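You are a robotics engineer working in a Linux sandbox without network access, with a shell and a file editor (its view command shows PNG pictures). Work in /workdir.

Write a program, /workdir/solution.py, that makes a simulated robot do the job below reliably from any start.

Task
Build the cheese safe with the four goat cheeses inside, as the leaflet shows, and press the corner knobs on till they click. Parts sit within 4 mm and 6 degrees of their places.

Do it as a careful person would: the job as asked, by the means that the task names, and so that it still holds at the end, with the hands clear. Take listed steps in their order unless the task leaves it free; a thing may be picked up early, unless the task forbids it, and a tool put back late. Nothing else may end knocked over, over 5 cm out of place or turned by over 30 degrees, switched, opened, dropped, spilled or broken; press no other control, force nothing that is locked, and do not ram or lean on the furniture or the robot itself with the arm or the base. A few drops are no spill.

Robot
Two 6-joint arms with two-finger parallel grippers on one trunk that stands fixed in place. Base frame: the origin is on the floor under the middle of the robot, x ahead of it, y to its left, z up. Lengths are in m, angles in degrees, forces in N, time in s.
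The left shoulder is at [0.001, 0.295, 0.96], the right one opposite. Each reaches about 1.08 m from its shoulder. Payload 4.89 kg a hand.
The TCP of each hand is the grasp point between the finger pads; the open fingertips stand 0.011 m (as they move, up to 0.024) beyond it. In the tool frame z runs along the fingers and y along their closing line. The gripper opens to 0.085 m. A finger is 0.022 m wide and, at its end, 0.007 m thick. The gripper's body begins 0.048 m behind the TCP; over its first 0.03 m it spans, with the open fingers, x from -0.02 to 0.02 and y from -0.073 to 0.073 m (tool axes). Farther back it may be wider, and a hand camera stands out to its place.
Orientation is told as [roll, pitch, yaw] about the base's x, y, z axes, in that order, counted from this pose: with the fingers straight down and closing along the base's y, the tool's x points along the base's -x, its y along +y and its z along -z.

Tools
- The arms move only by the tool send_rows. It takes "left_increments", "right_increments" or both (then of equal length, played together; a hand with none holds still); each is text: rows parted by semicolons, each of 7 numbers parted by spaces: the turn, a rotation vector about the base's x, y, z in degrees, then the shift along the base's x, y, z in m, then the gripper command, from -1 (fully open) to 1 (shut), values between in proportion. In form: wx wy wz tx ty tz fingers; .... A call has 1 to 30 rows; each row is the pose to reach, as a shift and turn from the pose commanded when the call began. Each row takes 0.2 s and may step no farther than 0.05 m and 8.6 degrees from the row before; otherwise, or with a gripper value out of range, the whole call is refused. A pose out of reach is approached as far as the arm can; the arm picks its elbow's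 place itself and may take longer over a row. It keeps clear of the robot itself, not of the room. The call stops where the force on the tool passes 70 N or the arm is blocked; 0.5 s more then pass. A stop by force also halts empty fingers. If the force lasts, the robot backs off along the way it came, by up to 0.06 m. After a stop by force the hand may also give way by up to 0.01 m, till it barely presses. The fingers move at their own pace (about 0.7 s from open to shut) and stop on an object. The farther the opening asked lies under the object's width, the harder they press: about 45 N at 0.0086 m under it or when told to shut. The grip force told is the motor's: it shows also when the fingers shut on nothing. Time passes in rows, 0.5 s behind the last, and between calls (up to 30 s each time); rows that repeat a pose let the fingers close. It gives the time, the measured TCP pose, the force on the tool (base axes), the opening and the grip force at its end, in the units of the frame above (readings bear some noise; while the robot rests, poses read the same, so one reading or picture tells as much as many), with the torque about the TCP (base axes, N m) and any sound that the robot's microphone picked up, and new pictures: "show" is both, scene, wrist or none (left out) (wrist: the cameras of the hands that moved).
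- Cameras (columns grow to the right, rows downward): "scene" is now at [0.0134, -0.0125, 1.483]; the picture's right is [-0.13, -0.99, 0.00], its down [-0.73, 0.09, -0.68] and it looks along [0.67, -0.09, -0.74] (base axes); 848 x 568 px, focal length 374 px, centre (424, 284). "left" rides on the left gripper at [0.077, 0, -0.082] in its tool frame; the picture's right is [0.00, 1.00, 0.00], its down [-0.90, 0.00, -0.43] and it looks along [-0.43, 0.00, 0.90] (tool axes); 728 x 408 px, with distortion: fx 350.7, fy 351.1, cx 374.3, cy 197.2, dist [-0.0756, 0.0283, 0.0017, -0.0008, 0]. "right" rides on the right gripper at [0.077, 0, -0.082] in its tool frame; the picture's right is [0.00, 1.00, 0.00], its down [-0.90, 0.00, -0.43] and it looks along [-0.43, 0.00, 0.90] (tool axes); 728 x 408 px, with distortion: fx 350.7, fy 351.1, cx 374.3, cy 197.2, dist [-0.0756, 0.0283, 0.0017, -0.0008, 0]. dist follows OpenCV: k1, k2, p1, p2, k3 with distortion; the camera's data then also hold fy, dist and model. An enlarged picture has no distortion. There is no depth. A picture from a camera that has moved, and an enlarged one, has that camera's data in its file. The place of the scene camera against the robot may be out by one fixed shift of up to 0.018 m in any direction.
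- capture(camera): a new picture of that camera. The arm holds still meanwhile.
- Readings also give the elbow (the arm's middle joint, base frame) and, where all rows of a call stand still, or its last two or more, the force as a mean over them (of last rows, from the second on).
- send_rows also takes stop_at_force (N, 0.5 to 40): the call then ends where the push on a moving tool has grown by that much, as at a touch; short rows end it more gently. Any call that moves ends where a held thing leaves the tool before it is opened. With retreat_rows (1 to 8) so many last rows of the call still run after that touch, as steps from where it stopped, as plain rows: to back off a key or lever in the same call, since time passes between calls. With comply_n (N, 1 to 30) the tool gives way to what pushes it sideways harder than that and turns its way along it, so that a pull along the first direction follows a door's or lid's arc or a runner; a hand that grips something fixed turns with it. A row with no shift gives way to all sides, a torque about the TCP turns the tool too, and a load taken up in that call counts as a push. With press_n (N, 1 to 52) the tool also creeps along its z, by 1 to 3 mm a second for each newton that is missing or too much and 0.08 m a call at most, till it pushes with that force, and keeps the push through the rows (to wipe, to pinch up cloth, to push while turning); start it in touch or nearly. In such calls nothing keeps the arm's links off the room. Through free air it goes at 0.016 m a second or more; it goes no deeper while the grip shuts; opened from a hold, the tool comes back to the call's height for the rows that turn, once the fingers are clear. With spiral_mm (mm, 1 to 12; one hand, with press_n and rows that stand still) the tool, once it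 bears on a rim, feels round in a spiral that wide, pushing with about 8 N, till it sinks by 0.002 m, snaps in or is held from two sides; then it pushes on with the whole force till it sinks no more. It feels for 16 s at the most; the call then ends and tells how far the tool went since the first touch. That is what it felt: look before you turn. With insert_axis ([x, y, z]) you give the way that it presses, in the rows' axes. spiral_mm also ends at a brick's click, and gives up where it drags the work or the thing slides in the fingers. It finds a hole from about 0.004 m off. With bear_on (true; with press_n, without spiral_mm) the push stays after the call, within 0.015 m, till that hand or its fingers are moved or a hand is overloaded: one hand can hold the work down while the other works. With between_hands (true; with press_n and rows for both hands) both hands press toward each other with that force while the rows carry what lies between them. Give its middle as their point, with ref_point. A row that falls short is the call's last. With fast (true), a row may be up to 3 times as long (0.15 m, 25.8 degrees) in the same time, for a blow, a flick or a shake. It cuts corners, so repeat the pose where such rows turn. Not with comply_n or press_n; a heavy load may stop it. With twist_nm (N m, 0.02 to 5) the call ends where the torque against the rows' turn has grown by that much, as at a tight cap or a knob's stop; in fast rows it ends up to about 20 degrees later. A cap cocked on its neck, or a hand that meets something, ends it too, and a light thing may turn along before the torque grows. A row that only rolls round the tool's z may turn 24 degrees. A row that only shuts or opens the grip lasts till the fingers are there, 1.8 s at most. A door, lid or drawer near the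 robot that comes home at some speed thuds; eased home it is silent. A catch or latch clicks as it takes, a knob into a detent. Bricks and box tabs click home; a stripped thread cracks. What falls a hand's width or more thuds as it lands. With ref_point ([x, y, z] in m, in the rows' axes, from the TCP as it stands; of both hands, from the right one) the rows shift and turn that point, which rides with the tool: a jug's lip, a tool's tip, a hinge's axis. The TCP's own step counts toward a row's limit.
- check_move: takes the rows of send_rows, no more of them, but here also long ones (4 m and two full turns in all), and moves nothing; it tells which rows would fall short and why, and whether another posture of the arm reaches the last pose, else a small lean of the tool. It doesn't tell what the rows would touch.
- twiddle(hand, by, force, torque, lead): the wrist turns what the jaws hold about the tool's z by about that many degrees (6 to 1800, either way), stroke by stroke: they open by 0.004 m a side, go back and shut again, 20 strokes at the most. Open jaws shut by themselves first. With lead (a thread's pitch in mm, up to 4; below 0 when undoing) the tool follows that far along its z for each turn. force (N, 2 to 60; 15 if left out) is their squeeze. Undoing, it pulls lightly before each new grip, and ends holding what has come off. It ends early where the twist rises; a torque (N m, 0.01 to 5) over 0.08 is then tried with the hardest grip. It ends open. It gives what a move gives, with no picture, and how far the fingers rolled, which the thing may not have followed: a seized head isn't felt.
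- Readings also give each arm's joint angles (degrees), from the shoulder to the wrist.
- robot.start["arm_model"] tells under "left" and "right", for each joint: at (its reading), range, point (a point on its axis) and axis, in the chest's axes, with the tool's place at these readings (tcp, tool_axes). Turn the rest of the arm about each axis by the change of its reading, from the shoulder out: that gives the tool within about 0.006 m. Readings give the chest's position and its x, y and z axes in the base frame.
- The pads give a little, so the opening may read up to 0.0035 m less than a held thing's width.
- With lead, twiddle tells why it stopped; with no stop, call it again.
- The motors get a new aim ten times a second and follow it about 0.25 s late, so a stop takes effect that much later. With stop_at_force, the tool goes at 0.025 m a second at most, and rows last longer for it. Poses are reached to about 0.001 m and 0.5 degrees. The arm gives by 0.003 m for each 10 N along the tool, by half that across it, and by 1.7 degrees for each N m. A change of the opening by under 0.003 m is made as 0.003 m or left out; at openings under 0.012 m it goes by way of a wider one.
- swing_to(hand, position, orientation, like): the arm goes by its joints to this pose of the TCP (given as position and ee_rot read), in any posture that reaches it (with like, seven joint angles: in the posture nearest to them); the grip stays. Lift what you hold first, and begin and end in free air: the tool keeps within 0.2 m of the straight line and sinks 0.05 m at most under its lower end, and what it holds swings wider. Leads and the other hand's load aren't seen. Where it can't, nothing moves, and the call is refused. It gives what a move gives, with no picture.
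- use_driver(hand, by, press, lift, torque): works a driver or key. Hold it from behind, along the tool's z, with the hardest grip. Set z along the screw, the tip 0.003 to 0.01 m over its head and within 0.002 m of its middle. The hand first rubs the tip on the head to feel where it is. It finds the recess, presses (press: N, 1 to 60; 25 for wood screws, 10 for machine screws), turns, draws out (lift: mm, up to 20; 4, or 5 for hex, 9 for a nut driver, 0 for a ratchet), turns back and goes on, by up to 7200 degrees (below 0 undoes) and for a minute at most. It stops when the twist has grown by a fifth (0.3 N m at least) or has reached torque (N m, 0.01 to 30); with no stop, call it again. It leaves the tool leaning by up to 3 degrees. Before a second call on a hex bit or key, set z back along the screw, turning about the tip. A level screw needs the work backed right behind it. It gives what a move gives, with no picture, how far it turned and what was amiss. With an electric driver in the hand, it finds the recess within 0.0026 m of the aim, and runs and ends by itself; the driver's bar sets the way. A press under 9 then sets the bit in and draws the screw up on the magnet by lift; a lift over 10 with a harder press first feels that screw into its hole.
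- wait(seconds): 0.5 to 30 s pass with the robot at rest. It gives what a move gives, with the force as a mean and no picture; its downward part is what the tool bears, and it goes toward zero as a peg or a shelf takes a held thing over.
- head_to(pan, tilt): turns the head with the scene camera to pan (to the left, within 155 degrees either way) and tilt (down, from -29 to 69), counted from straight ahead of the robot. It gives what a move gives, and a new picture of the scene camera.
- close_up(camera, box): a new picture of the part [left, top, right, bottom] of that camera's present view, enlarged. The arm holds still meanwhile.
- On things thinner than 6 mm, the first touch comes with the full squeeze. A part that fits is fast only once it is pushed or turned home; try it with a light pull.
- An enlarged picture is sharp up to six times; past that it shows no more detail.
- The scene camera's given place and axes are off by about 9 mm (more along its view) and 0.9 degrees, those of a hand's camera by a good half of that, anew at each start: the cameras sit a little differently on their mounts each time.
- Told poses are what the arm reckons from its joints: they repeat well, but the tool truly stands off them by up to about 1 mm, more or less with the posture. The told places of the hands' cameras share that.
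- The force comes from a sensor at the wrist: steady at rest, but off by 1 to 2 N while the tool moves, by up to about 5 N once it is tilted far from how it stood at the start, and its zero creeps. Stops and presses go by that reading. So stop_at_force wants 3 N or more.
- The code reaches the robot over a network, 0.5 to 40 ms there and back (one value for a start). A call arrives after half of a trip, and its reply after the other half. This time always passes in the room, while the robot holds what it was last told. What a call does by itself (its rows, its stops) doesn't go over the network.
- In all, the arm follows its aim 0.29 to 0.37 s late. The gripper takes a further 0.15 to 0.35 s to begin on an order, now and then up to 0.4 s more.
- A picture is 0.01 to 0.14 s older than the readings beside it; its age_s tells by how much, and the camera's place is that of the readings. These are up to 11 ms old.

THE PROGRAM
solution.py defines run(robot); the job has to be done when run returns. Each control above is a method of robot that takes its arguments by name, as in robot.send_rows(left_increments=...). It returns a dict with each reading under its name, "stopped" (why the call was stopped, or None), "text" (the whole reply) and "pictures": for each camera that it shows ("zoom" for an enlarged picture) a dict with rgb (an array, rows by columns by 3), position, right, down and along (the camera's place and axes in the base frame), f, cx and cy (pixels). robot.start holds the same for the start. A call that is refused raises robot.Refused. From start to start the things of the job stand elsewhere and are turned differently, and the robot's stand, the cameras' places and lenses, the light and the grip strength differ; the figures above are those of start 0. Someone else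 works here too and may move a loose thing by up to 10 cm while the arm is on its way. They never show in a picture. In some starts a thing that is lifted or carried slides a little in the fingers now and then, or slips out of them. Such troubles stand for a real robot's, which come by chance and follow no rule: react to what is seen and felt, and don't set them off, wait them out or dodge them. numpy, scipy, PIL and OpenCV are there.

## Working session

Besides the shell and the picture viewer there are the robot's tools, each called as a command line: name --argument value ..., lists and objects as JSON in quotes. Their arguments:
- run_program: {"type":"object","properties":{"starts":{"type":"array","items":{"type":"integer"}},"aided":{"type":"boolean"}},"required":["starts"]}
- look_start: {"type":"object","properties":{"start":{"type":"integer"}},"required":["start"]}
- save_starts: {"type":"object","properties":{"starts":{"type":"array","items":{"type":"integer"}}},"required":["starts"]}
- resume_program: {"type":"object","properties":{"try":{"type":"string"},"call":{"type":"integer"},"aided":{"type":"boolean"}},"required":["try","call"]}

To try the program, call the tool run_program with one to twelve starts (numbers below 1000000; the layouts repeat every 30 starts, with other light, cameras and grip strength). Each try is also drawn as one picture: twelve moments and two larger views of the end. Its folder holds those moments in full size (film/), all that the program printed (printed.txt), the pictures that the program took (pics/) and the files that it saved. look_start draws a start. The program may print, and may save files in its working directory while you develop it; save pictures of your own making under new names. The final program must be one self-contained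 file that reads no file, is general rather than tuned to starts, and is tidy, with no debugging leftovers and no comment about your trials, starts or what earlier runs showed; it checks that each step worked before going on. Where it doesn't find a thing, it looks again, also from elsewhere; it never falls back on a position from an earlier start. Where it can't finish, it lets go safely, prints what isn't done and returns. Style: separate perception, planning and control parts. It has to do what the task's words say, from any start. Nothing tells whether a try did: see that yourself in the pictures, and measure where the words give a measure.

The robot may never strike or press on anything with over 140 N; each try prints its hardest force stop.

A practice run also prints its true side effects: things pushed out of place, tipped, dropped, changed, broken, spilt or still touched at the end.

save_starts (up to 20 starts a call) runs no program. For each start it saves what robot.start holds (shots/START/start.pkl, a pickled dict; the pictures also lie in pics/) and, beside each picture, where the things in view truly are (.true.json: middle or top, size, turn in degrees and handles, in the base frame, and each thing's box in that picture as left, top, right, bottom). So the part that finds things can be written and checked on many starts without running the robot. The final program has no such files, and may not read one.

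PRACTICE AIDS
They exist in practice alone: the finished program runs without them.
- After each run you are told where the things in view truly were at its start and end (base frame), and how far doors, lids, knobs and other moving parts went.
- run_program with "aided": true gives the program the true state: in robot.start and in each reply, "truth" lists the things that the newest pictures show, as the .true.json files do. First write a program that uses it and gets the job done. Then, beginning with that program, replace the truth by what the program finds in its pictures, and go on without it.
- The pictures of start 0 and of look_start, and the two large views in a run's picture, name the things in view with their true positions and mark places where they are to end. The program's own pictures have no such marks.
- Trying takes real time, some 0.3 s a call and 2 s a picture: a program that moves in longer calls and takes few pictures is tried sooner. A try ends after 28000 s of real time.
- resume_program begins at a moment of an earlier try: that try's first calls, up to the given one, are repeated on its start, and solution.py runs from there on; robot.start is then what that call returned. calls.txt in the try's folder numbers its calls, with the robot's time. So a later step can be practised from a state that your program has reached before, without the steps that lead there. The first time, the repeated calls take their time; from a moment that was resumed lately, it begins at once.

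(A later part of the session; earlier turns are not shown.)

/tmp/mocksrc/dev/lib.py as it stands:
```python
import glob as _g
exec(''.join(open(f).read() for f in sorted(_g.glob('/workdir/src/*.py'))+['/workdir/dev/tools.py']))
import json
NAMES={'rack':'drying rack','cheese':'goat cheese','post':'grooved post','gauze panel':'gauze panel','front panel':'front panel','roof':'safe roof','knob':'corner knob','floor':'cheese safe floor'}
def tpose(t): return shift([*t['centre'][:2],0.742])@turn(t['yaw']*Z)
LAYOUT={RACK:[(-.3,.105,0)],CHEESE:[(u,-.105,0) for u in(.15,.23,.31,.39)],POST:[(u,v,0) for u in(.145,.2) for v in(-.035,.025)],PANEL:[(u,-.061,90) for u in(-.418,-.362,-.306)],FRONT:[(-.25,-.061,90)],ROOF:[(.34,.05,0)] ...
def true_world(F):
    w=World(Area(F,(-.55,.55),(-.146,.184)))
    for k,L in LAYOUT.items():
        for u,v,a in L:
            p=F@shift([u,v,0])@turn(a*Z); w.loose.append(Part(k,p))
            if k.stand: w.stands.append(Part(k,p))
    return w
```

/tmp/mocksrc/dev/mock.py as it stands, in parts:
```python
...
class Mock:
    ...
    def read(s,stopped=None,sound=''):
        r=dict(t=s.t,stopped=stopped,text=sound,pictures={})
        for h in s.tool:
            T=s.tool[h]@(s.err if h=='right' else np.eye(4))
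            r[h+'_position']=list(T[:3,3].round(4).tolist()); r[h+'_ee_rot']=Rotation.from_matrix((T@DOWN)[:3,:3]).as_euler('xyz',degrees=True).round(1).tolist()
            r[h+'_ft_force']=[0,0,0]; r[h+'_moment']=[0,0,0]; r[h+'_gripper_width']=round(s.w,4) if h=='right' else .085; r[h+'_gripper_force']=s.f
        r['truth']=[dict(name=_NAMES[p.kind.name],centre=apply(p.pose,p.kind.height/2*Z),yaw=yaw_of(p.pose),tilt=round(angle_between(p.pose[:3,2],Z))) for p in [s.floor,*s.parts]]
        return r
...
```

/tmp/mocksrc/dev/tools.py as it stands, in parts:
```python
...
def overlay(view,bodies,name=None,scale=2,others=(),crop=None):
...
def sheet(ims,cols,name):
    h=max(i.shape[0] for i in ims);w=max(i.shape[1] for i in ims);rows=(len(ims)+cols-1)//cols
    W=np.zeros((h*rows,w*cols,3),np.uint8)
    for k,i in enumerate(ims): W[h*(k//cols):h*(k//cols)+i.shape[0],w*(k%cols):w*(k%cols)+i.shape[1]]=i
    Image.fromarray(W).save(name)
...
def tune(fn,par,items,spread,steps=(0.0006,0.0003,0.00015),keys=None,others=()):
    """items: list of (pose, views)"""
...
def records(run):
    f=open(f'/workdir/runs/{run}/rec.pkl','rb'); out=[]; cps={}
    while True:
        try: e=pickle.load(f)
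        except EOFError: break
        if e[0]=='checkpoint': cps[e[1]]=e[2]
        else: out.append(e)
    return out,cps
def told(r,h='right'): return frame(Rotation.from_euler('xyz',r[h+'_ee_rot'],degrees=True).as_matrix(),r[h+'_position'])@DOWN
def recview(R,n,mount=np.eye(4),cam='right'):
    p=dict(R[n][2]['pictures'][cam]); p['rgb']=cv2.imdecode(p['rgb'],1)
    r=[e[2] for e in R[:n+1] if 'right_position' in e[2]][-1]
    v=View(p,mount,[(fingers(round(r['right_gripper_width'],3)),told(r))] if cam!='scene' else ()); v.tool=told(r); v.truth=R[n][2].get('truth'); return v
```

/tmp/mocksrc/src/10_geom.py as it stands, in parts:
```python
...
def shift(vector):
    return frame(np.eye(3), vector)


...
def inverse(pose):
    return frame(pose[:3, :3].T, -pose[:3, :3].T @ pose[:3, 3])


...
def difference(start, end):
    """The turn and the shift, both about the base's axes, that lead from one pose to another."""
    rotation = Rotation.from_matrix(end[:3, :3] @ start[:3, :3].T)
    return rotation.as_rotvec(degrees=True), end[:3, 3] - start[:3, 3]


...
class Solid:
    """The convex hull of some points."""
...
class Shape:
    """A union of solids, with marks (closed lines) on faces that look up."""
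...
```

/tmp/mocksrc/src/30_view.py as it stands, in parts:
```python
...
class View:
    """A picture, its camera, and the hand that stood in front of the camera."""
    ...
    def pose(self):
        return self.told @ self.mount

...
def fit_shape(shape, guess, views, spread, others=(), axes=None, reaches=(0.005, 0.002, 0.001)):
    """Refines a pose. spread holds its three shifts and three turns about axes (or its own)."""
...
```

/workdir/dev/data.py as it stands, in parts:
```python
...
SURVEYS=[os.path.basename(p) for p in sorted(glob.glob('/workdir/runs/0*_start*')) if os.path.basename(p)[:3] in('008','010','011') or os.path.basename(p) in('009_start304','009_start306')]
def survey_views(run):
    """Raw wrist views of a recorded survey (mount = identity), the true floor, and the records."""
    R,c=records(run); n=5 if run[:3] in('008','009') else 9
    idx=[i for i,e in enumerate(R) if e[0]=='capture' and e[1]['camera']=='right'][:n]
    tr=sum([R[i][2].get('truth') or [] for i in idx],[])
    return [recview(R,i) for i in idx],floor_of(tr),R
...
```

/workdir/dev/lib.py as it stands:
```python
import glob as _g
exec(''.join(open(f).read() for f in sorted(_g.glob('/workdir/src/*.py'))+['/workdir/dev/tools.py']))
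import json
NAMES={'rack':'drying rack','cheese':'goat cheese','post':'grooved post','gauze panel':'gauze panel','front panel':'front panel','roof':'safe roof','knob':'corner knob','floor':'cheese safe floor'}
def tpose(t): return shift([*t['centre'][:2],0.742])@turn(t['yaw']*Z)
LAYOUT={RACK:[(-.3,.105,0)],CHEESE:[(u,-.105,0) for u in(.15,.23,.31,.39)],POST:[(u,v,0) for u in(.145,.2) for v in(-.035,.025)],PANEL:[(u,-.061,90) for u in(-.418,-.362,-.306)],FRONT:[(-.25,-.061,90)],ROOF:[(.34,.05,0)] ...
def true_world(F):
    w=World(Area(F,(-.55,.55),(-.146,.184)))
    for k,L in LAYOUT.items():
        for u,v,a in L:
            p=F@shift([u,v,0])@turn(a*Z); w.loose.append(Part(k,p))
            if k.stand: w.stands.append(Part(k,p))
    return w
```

View /workdir/view/a.png

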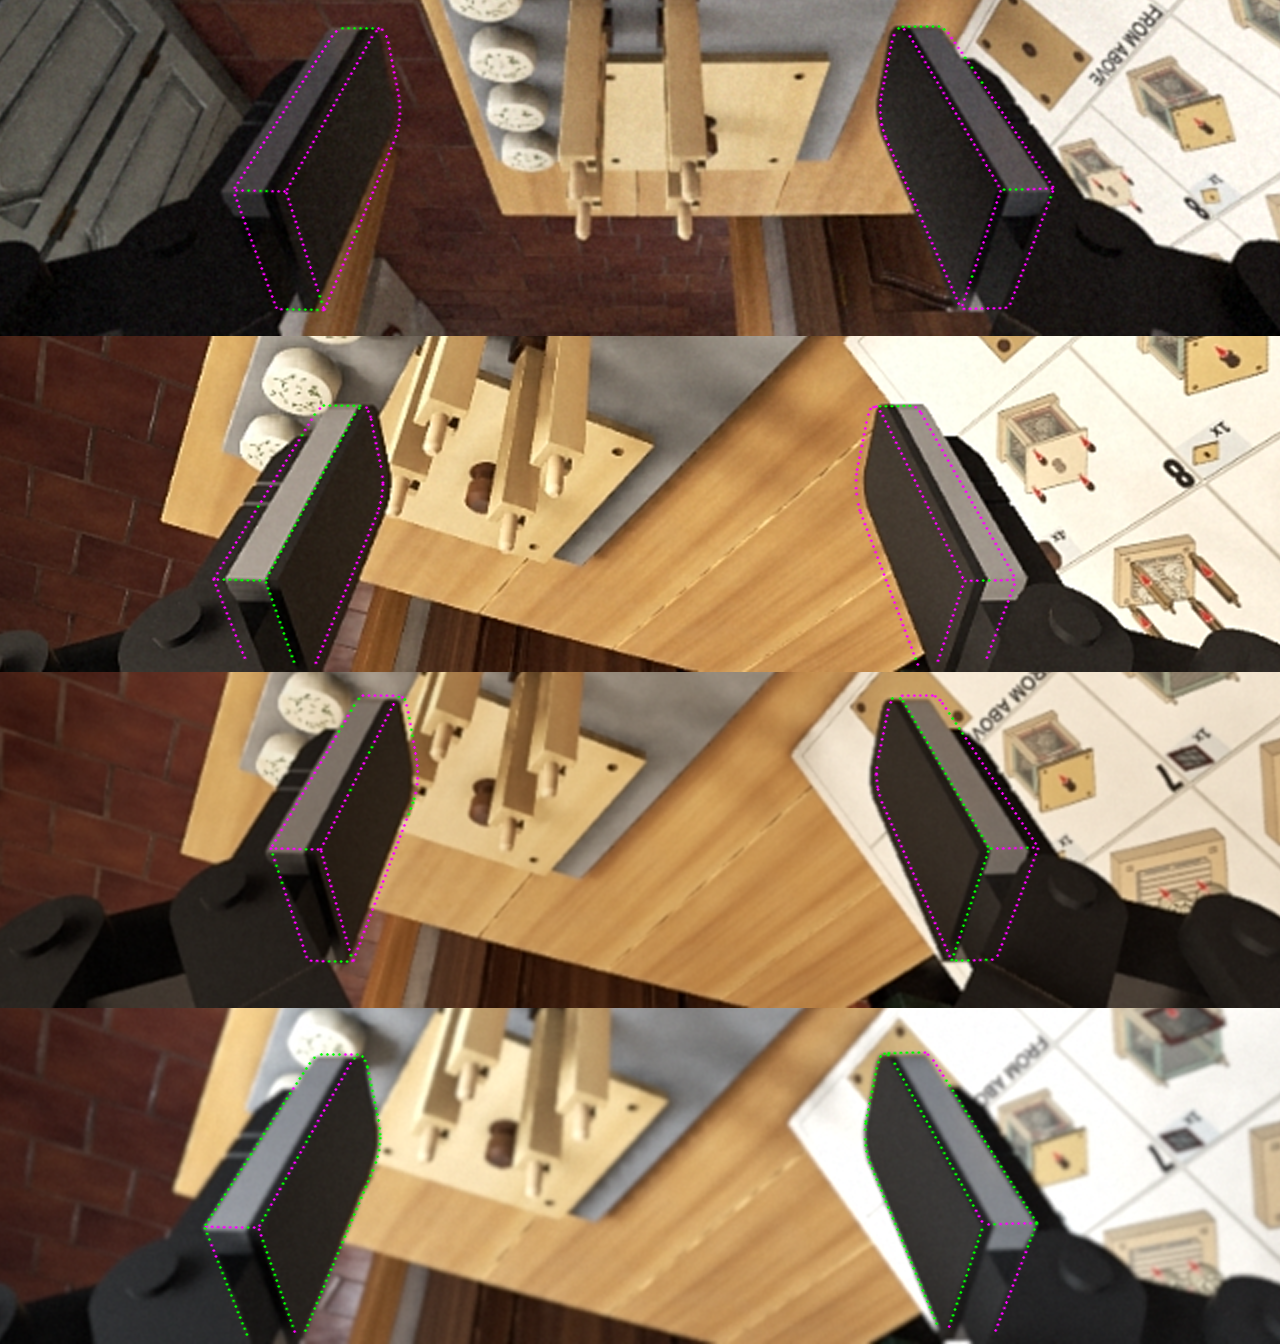

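```bash
cd /workdir; cat > dev/b5.py <<'E'
exec(open('/workdir/dev/data.py').read())
MT=pickle.load(open('/workdir/dev/mounts.pkl','rb'))
V=[]
for run in SURVEYS:
    vs,F,R=survey_views(run)
    for v in vs[:5:2]:
        v.mount=MT[run][0]; v.hand=[]; V.append((run,v))
def pads(hw,inner,mid,outer,tip,base,r):
    prof=[(hw,base),*[(hw-r+r*np.cos(a),tip-r+r*np.sin(a)) for a in np.radians((0,30,60,90))]]
    return Shape([Solid([(a*x,s*y,z) for a in(-1,1) for x,z in prof for y in ys]) for s in(-1,1) for ys in((inner,mid-0.0002),(mid,outer))])
par=dict(hw=0.011,inner=0.0425,mid=0.0438,outer=0.049,tip=0.0107,base=-0.0265,r=0.005)
by={}
for run,v in V: by.setdefault(run,[]).append(v)
for run,v in V: v.told=inverse(v.tool)@v.told
sp=(.002,.002,.002,.3,.3,.3)
def best(sh,vs): return max((fit_shape(sh,shift(np.array(d)*.0012),vs,sp,reaches=(0.002,0.001,0.0005)) for d in [(0,0,0),(0,1,0),(0,-1,0),(1,0,1),(-1,0,-1),(1,0,-1),(-1,0,1)]),key=lambda f:f.quality)
for it in range(2):
    fits=[best(pads(**par),vs) for vs in by.values()]
    items=[(f.pose,vs) for f,vs in zip(fits,by.values())]
    D=np.array([f.pose[:3,3] for f in fits])*1000; print(par,D.mean(0),D.std(0),np.mean([f.quality for f in fits]))
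    if it==0: par,P=tune(pads,par,items,(.0003,.0003,.0003,.05,.05,.05),steps=(0.0003,0.00015))
for run,d,f in zip(by,D,fits): print(run,d.round(1),round(f.quality,2),Rotation.from_matrix(f.pose[:3,:3]).as_rotvec(degrees=True).round(2))
sheet([overlay(i[1][0],[(pads(**par),i[0])],scale=2,crop=(60,240,700,408)) for i in items[2:6]],1,'/workdir/view/a.png')
E
time python dev/b5.py
```

```text
{'hw': 0.011, 'inner': 0.0425, 'mid': 0.0438, 'outer': 0.049, 'tip': 0.0107, 'base': -0.0265, 'r': 0.005} [ 0.6939 -0.0008 -0.6648] [0.6272 0.7284 0.5008] 0.5876206831233841
{'hw': 0.011, 'inner': 0.04235, 'mid': 0.04395, 'outer': 0.04885, 'tip': 0.01055, 'base': -0.0265, 'r': 0.00485} [ 0.7756 -0.0036 -0.7397] [0.6541 0.7628 0.4726] 0.5990565749968877
008_start201 [ 1.5  0.  -0.4] 0.45 [ 0.08 -0.   -0.11]
008_start202 [ 1.5  0.9 -0.4] 0.4 [-0.05  0.07 -0.01]
008_start203 [ 0.2  1.  -1.4] 0.4 [ 0.13  0.12 -0.06]
009_start304 [ 0.3 -0.8 -0.5] 0.7 [-0.07  0.01 -0.07]
009_start306 [ 1.8 -0.2 -0.8] 0.6 [-0.03  0.04  0.07]
010_start305 [ 0.9 -0.2 -0.3] 0.63 [-0.04  0.09 -0.08]
010_start307 [ 1.2  0.8 -0.6] 0.6 [ 0.26 -0.1  -0.29]
010_start308 [-0.2 -0.1 -0.7] 0.57 [-0.1  -0.05 -0.09]
011_start310 [ 1.   0.7 -0.2] 0.59 [-0.01  0.17  0.03]
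011_start311 [ 0.7 -0.7 -1. ] 0.58 [ 0.04  0.   -0.13]
011_start312 [ 1.2 -0.9 -2.2] 0.67 [ 0.03  0.13 -0.24]
011_start313 [ 0.6  1.  -0.6] 0.56 [ 0.02  0.02 -0.02]
011_start314 [-0.4 -0.3 -0.5] 0.66 [ 0.07 -0.02 -0.03]
011_start315 [ 1.3  0.2 -0.5] 0.62 [0.01 0.1  0.06]
011_start316 [ 1.6 -0.1 -0.5] 0.55 [-0.14  0.07  0.1 ]
011_start317 [ 1.1  0.8 -0.8] 0.63 [ 0.11 -0.03  0.11]
011_start318 [ 0.2  0.7 -1.6] 0.68 [-0.06  0.09 -0.11]
011_start319 [ 0.5 -1.5 -0.9] 0.76 [0.02 0.03 0.02]
011_start320 [-0.4 -1.4 -0.5] 0.6 [-0.03  0.01 -0.01]
011_start321 [ 1.1 -0.  -0.5] 0.71 [ 0.02 -0.01  0.03]
real	0m37.993s
user	0m37.693s
sys	0m0.480s
```

View /workdir/view/a.png

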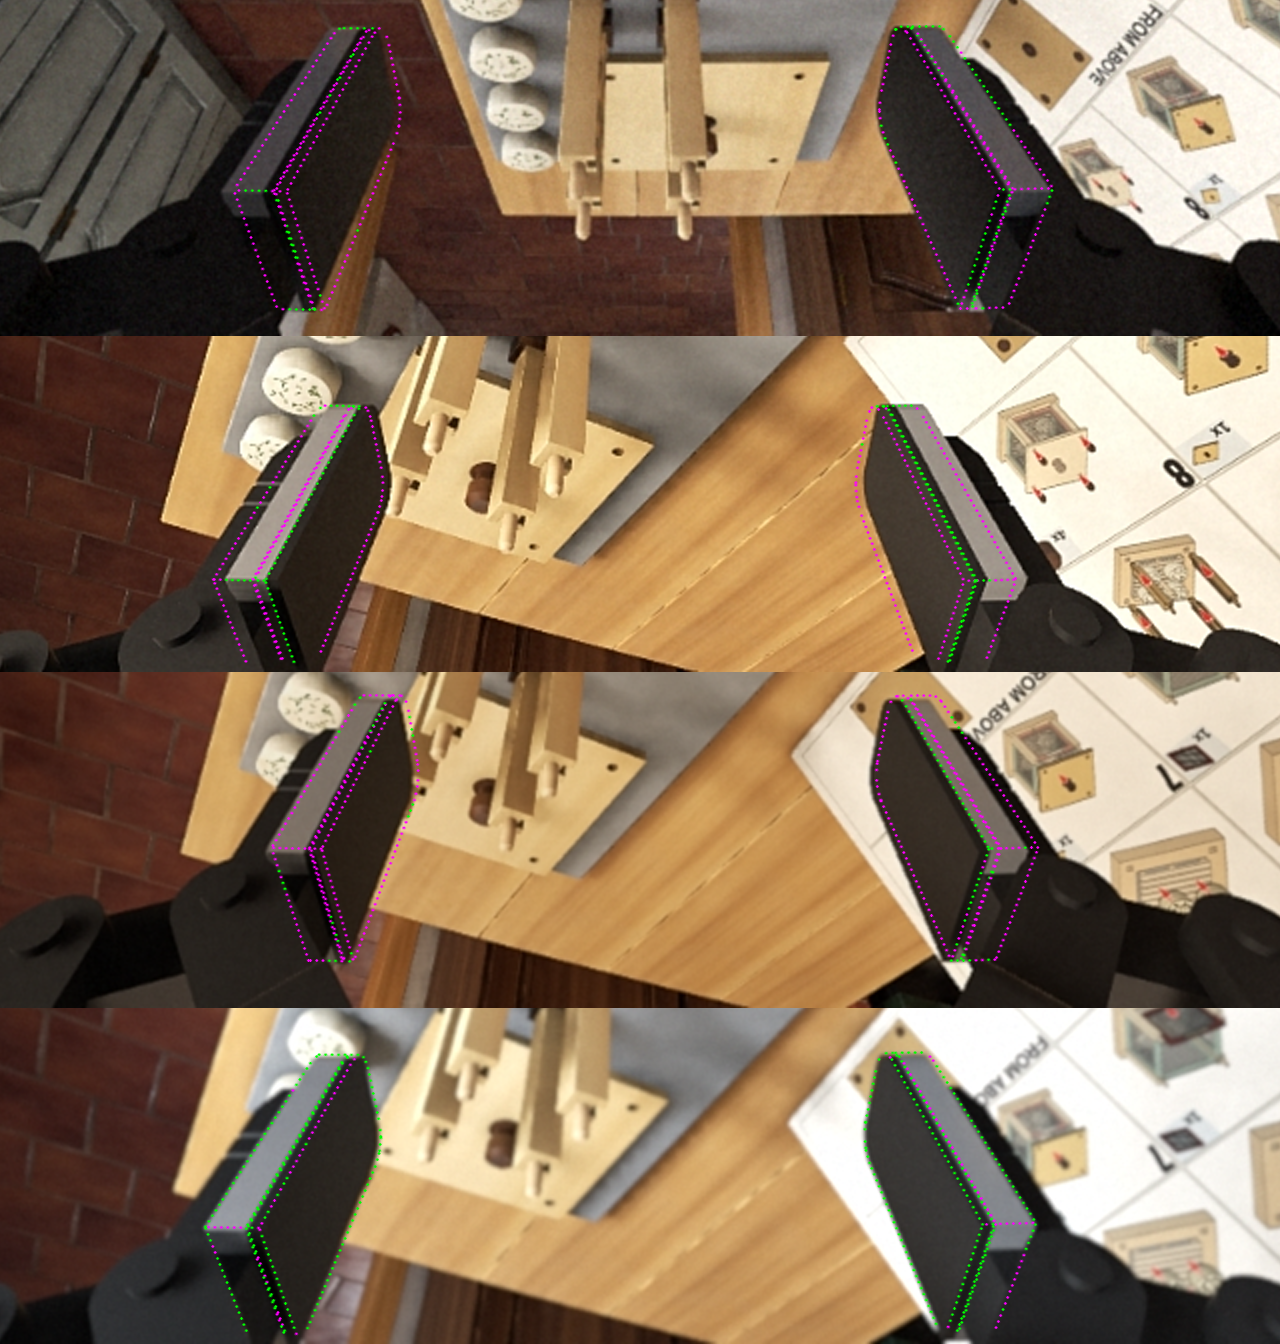

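```bash
cd /workdir; cat > dev/b6.py <<'E'
exec(open('/workdir/dev/data.py').read())
R,c=records('009_start306')
st=R[0][2]; p=dict(st['pictures']['right']); p['rgb']=cv2.imdecode(p['rgb'],1); N=inverse(told(st))@View(p).told
print(N, p.keys(), R[4][2].keys(), R[4][2]['text'])
for i,e in enumerate(R):
    if e[0]=='capture' and e[1]['camera']=='right':
        v=recview(R,i); T=v.told@inverse(N); r,d=difference(v.tool,T)
        last=R[i-1]; mv=''
        if last[0]=='send_rows':
            rows=np.array([[float(x) for x in r_.split()] for r_ in last[1]['right_increments'].split(';')]); mv=(rows[-1]-(rows[-2] if len(rows)>1 else 0))[:6].round(3)
        print(i,(d*1000).round(1),r.round(2),v_age if (v_age:=R[i][2]['pictures']['right'].get('age_s')) else '',mv)
E
python dev/b6.py
```

```text
[[ 0.0001 -0.9027 -0.4302  0.0773]
 [ 1.      0.0001 -0.0001 -0.0009]
 [ 0.0001 -0.4302  0.9027 -0.0814]
 [ 0.      0.      0.      1.    ]] dict_keys(['position', 'right', 'down', 'along', 'f', 'cx', 'cy', 'fy', 'dist', 'model', 'age_s', 'rgb']) dict_keys(['stopped', 'text', 'taken', 'truth', 'pictures']) taken
4 [ 0.3 -0.4 -0.1] [-0.05 -0.03 -0.03] 0.017 [-0.031 -1.453 -2.296  0.031  0.025 -0.004]
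6 [-0.3  0.3 -0. ] [-0.07  0.01  0.04] 0.048 [-0.032 -0.171  4.277  0.025 -0.033  0.   ]
8 [-0.9  0.  -0.2] [0.01 0.03 0.01] 0.038 [-0.309  0.889  7.544 -0.003  0.013  0.   ]
10 [-1.4 -1.1  0.1] [-0.   -0.    0.02] 0.041 [ 0.002  0.007  7.509 -0.026  0.033 -0.   ]
12 [-0.9 -0.1  0.1] [-0.06  0.02 -0.01] 0.031 [ 0.003 -0.006 -7.496 -0.019  0.015  0.   ]
14 [-0.7  0.2  0. ] [ 0.03  0.01 -0.02] 0.042 [ 0.003  0.004  0.125  0.018  0.018 -0.036]
18 [-0.8  0.1  0.1] [-0.07  0.01 -0.02] 0.035 [0. 0. 0. 0. 0. 0.]
21 [-0.8 -0.2  0.1] [-0.05 -0.03  0.06] 0.03 [ 0.     0.     0.    -0.    -0.     0.018]
23 [-1.4 -0.5 -0.2] [-0.02  0.06  0.06] 0.045 [-0.007  0.006  1.928  0.028  0.005 -0.01 ]
27 [-1.3 -0.2 -0.1] [0.01 0.05 0.02] 0.036 [0. 0. 0. 0. 0. 0.]
30 [-1.2 -0.5 -0.2] [ 0.    0.01 -0.01] 0.048 [0.    0.    0.    0.    0.    0.018]
32 [-1.1 -0.3 -0.2] [-0.05  0.05 -0.01] 0.044 [ 0.005 -0.001 -0.002 -0.    -0.009 -0.041]
36 [-1.1 -0.5 -0.1] [-0.03  0.04  0.04] 0.022 [0. 0. 0. 0. 0. 0.]
39 [-1.2 -0.4  0.2] [-0.05  0.06  0.03] 0.024 [ 0.     0.     0.     0.    -0.     0.018]
41 [ 0.  -0.1 -0.1] [-0.03 -0.03 -0.03] 0.02 [ 0.661 -0.184 -8.031  0.026 -0.003 -0.007]
45 [-0.1  0.4 -0.1] [-0.03 -0.02 -0.01] 0.028 [0. 0. 0. 0. 0. 0.]
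48 [0.2 0.3 0.2] [-0.05  0.06  0.02] 0.03 [ 0.     0.     0.    -0.002  0.     0.018]
50 [ 0.4 -0.2  0.4] [0.02 0.04 0.07] 0.031 [-0.012 -1.167 -0.002  0.009 -0.025 -0.025]
54 [0.2 0.4 0.1] [-0.05 -0.03  0.06] 0.023 [0. 0. 0. 0. 0. 0.]
57 [0.5 0.  0.3] [-0.05  0.02 -0.02] 0.032 [ 0.     0.     0.    -0.006  0.     0.017]
59 [ 0.7 -0.2  0.3] [-0.07 -0.05  0.01] 0.043 [-0.018  0.088 -7.833  0.035 -0.018  0.   ]
63 [ 0.9 -0.6  0.1] [-0.06 -0.01 -0.  ] 0.017 [0. 0. 0. 0. 0. 0.]
66 [ 0.6 -0.5  0.4] [ 0.01 -0.03  0.06] 0.043 [ 0.     0.     0.    -0.004  0.004  0.02 ]
68 [ 0.7 -0.3 -0.5] [-0.04 -0.02 -0.  ] 0.024 [ 1.262  1.202  0.151  0.039 -0.017 -0.001]
72 [-0.7  0.3  0.1] [-0.03  0.08  0.06] 0.017 [0. 0. 0. 0. 0. 0.]
75 [-0.8  0.2  0.1] [0.01 0.03 0.  ] 0.024 [ 0.     0.     0.    -0.002 -0.001  0.021]
77 [-1.1 -1.2  0.1] [-0.03  0.07  0.04] 0.021 [-0.763  0.511  8.033  0.011 -0.005 -0.001]
81 [-1.  -0.  -0.3] [-0.03  0.04  0.07] 0.032 [0. 0. 0. 0. 0. 0.]
84 [-1.   0.2  0. ] [-0.06  0.01  0.04] 0.035 [0.    0.    0.    0.001 0.001 0.021]
86 [-0.7  0.4 -0.1] [-0.03 -0.01  0.06] 0.027 [-0.085  0.05  -0.01   0.013 -0.039 -0.002]
91 [-0.1 -1.8 -0.1] [-0.02 -0.    0.04] 0.039 [ 0. -0.  0.  0.  0.  0.]
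94 [ 0.1 -1.7  0. ] [-0.06 -0.02  0.02] 0.031 [ 0.     0.     0.    -0.001 -0.001  0.021]
96 [ 0.2 -1.5  0.2] [0.01 0.03 0.03] 0.047 [-0.293  0.336 -0.01  -0.036  0.02  -0.004]
100 [-0.1 -1.6  0.2] [-0.03 -0.    0.02] 0.04 [0. 0. 0. 0. 0. 0.]
103 [-0.2 -1.6  0.1] [-0.04 -0.01  0.03] 0.027 [ 0.     0.     0.    -0.    -0.     0.018]
105 [-0.1 -1.8  0.1] [-0.06  0.01  0.01] 0.03 [-0.006  0.001  0.007 -0.032  0.026 -0.002]
109 [ 0.  -1.6 -0.1] [-0.    0.    0.03] 0.043 [0. 0. 0. 0. 0. 0.]
112 [-0.1 -2.   0. ] [-0.08 -0.01  0.02] 0.017 [ 0.     0.     0.     0.    -0.     0.018]
114 [ 0.1 -1.6  0.2] [-0.04  0.04 -0.  ] 0.028 [-0.597  0.588  0.036 -0.034  0.021 -0.005]
118 [ 0.2 -0.4  0.2] [-0.04 -0.03  0.  ] 0.028 [0. 0. 0. 0. 0. 0.]
121 [ 0.8 -0.2 -0.2] [ 0.03 -0.01  0.02] 0.02 [ 0.     0.     0.    -0.001  0.001  0.018]
123 [-0.8  0.3 -0. ] [0.04 0.04 0.04] 0.048 [ 0.098  0.143  7.675 -0.022  0.011 -0.012]
127 [ 0.7 -0.2  0.1] [0.   0.02 0.02] 0.03 [0. 0. 0. 0. 0. 0.]
130 [ 0.7 -0.7 -0.1] [-0.01  0.07  0.06] 0.033 [0.    0.    0.    0.    0.    0.018]
132 [-0.4 -1.9 -0.8] [-0.06  0.05  0.04] 0.03 [ 4.859  1.731 -6.622  0.03  -0.015 -0.023]
136 [-0.2 -1.9 -0.4] [-0.04  0.01  0.04] 0.038 [0. 0. 0. 0. 0. 0.]
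141 [-0.7 -1.6 -0.3] [-0.    0.05  0.02] 0.018 [ 0.     0.     0.    -0.011 -0.003  0.014]
143 [-0.4 -1.7 -0.3] [-0.09  0.    0.  ] 0.048 [ 0.     0.     0.     0.     0.    -0.037]
147 [-0.3 -1.7  0. ] [-0.07  0.05  0.05] 0.044 [0. 0. 0. 0. 0. 0.]
151 [-0.1 -1.9  0.2] [-0.03  0.08  0.01] 0.036 [0.    0.    0.    0.    0.    0.018]
153 [-0.1 -1.9 -0.1] [-0.06  0.01 -0.01] 0.035 [ 0.     0.     0.     0.     0.    -0.039]
157 [-0.3 -2.1  0.4] [ 0.02  0.02 -0.02] 0.031 [0. 0. 0. 0. 0. 0.]
161 [-0.2 -1.9 -0.2] [-0.07  0.    0.04] 0.034 [0.    0.    0.    0.    0.    0.018]
163 [ 0.9 -1.4 -0. ] [-0.01  0.02 -0.  ] 0.037 [ 0.     0.     0.     0.025 -0.012 -0.033]
167 [ 0.9 -1.4  0.3] [-0.05  0.04  0.07] 0.024 [0. 0. 0. 0. 0. 0.]
172 [ 0.5 -1.2  0.2] [-0.02  0.01  0.06] 0.044 [-0.101 -0.199  0.017  0.     0.001  0.02 ]
174 [ 0.5 -0.3 -0.3] [0.03 0.02 0.06] 0.022 [-0.188 -0.024  4.497  0.009 -0.011 -0.037]
178 [ 0.4 -0.2  0.3] [-0.03  0.03  0.02] 0.032 [0. 0. 0. 0. 0. 0.]
183 [ 0.7 -0.1 -0. ] [-0.05  0.02 -0.01] 0.036 [-0.099 -0.754  0.031  0.001  0.     0.019]
185 [-0.2  0.2 -0.2] [-0.04  0.06  0.05] 0.044 [ 0.37   0.808  7.525 -0.023 -0.003  0.01 ]
```

```bash
cd /workdir; ls; ls src dev runs | head -150; wc -l src/*.py
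```

```text
dev
pics
runs
shots
solution.py
src
start0
view
dev:
a1.py
a2.py
a3.py
a4.py
a5.py
a6.py
a7.py
b1.py
b2.py
b3.py
b4.py
b5.py
b6.py
base.py
build.py
data.py
e1.py
e2.py
e3.py
e4.py
e5.py
harness.py
kin.py
lib.py
lib0.py
mock.py
mont.py
mount0.pkl
mounts.pkl
p1.py
p2.py
patch_survey.py
rig.py
summ.py
summ.txt
t1.py
t10.py
t11.py
t12.py
t13.py
t14.py
t15.py
t2.py
t3.py
t4.py
t5.py
t6.py
t7.py
t8.py
t9.py
tools.py

runs:
003_start0
004_start0
005_start0
006_start101
006_start102
006_start103
006_start104
006_start105
006_start106
007_start0
008_start201
008_start202
008_start203
009_start304
009_start305
009_start306
010_start305
010_start307
010_start308
011_start310
011_start311
011_start312
011_start313
011_start314
011_start315
011_start316
011_start317
011_start318
011_start319
011_start320
011_start321

src:
00_head.py
10_geom.py
20_kit.py
30_view.py
35_find.py
38_world.py
40_plan.py
50_arm.py
60_build.py
   19 src/00_head.py
  193 src/10_geom.py
  187 src/20_kit.py
  283 src/30_view.py
  171 src/35_find.py
  189 src/38_world.py
  292 src/40_plan.py
  104 src/50_arm.py
  292 src/60_build.py
 1730 total
```

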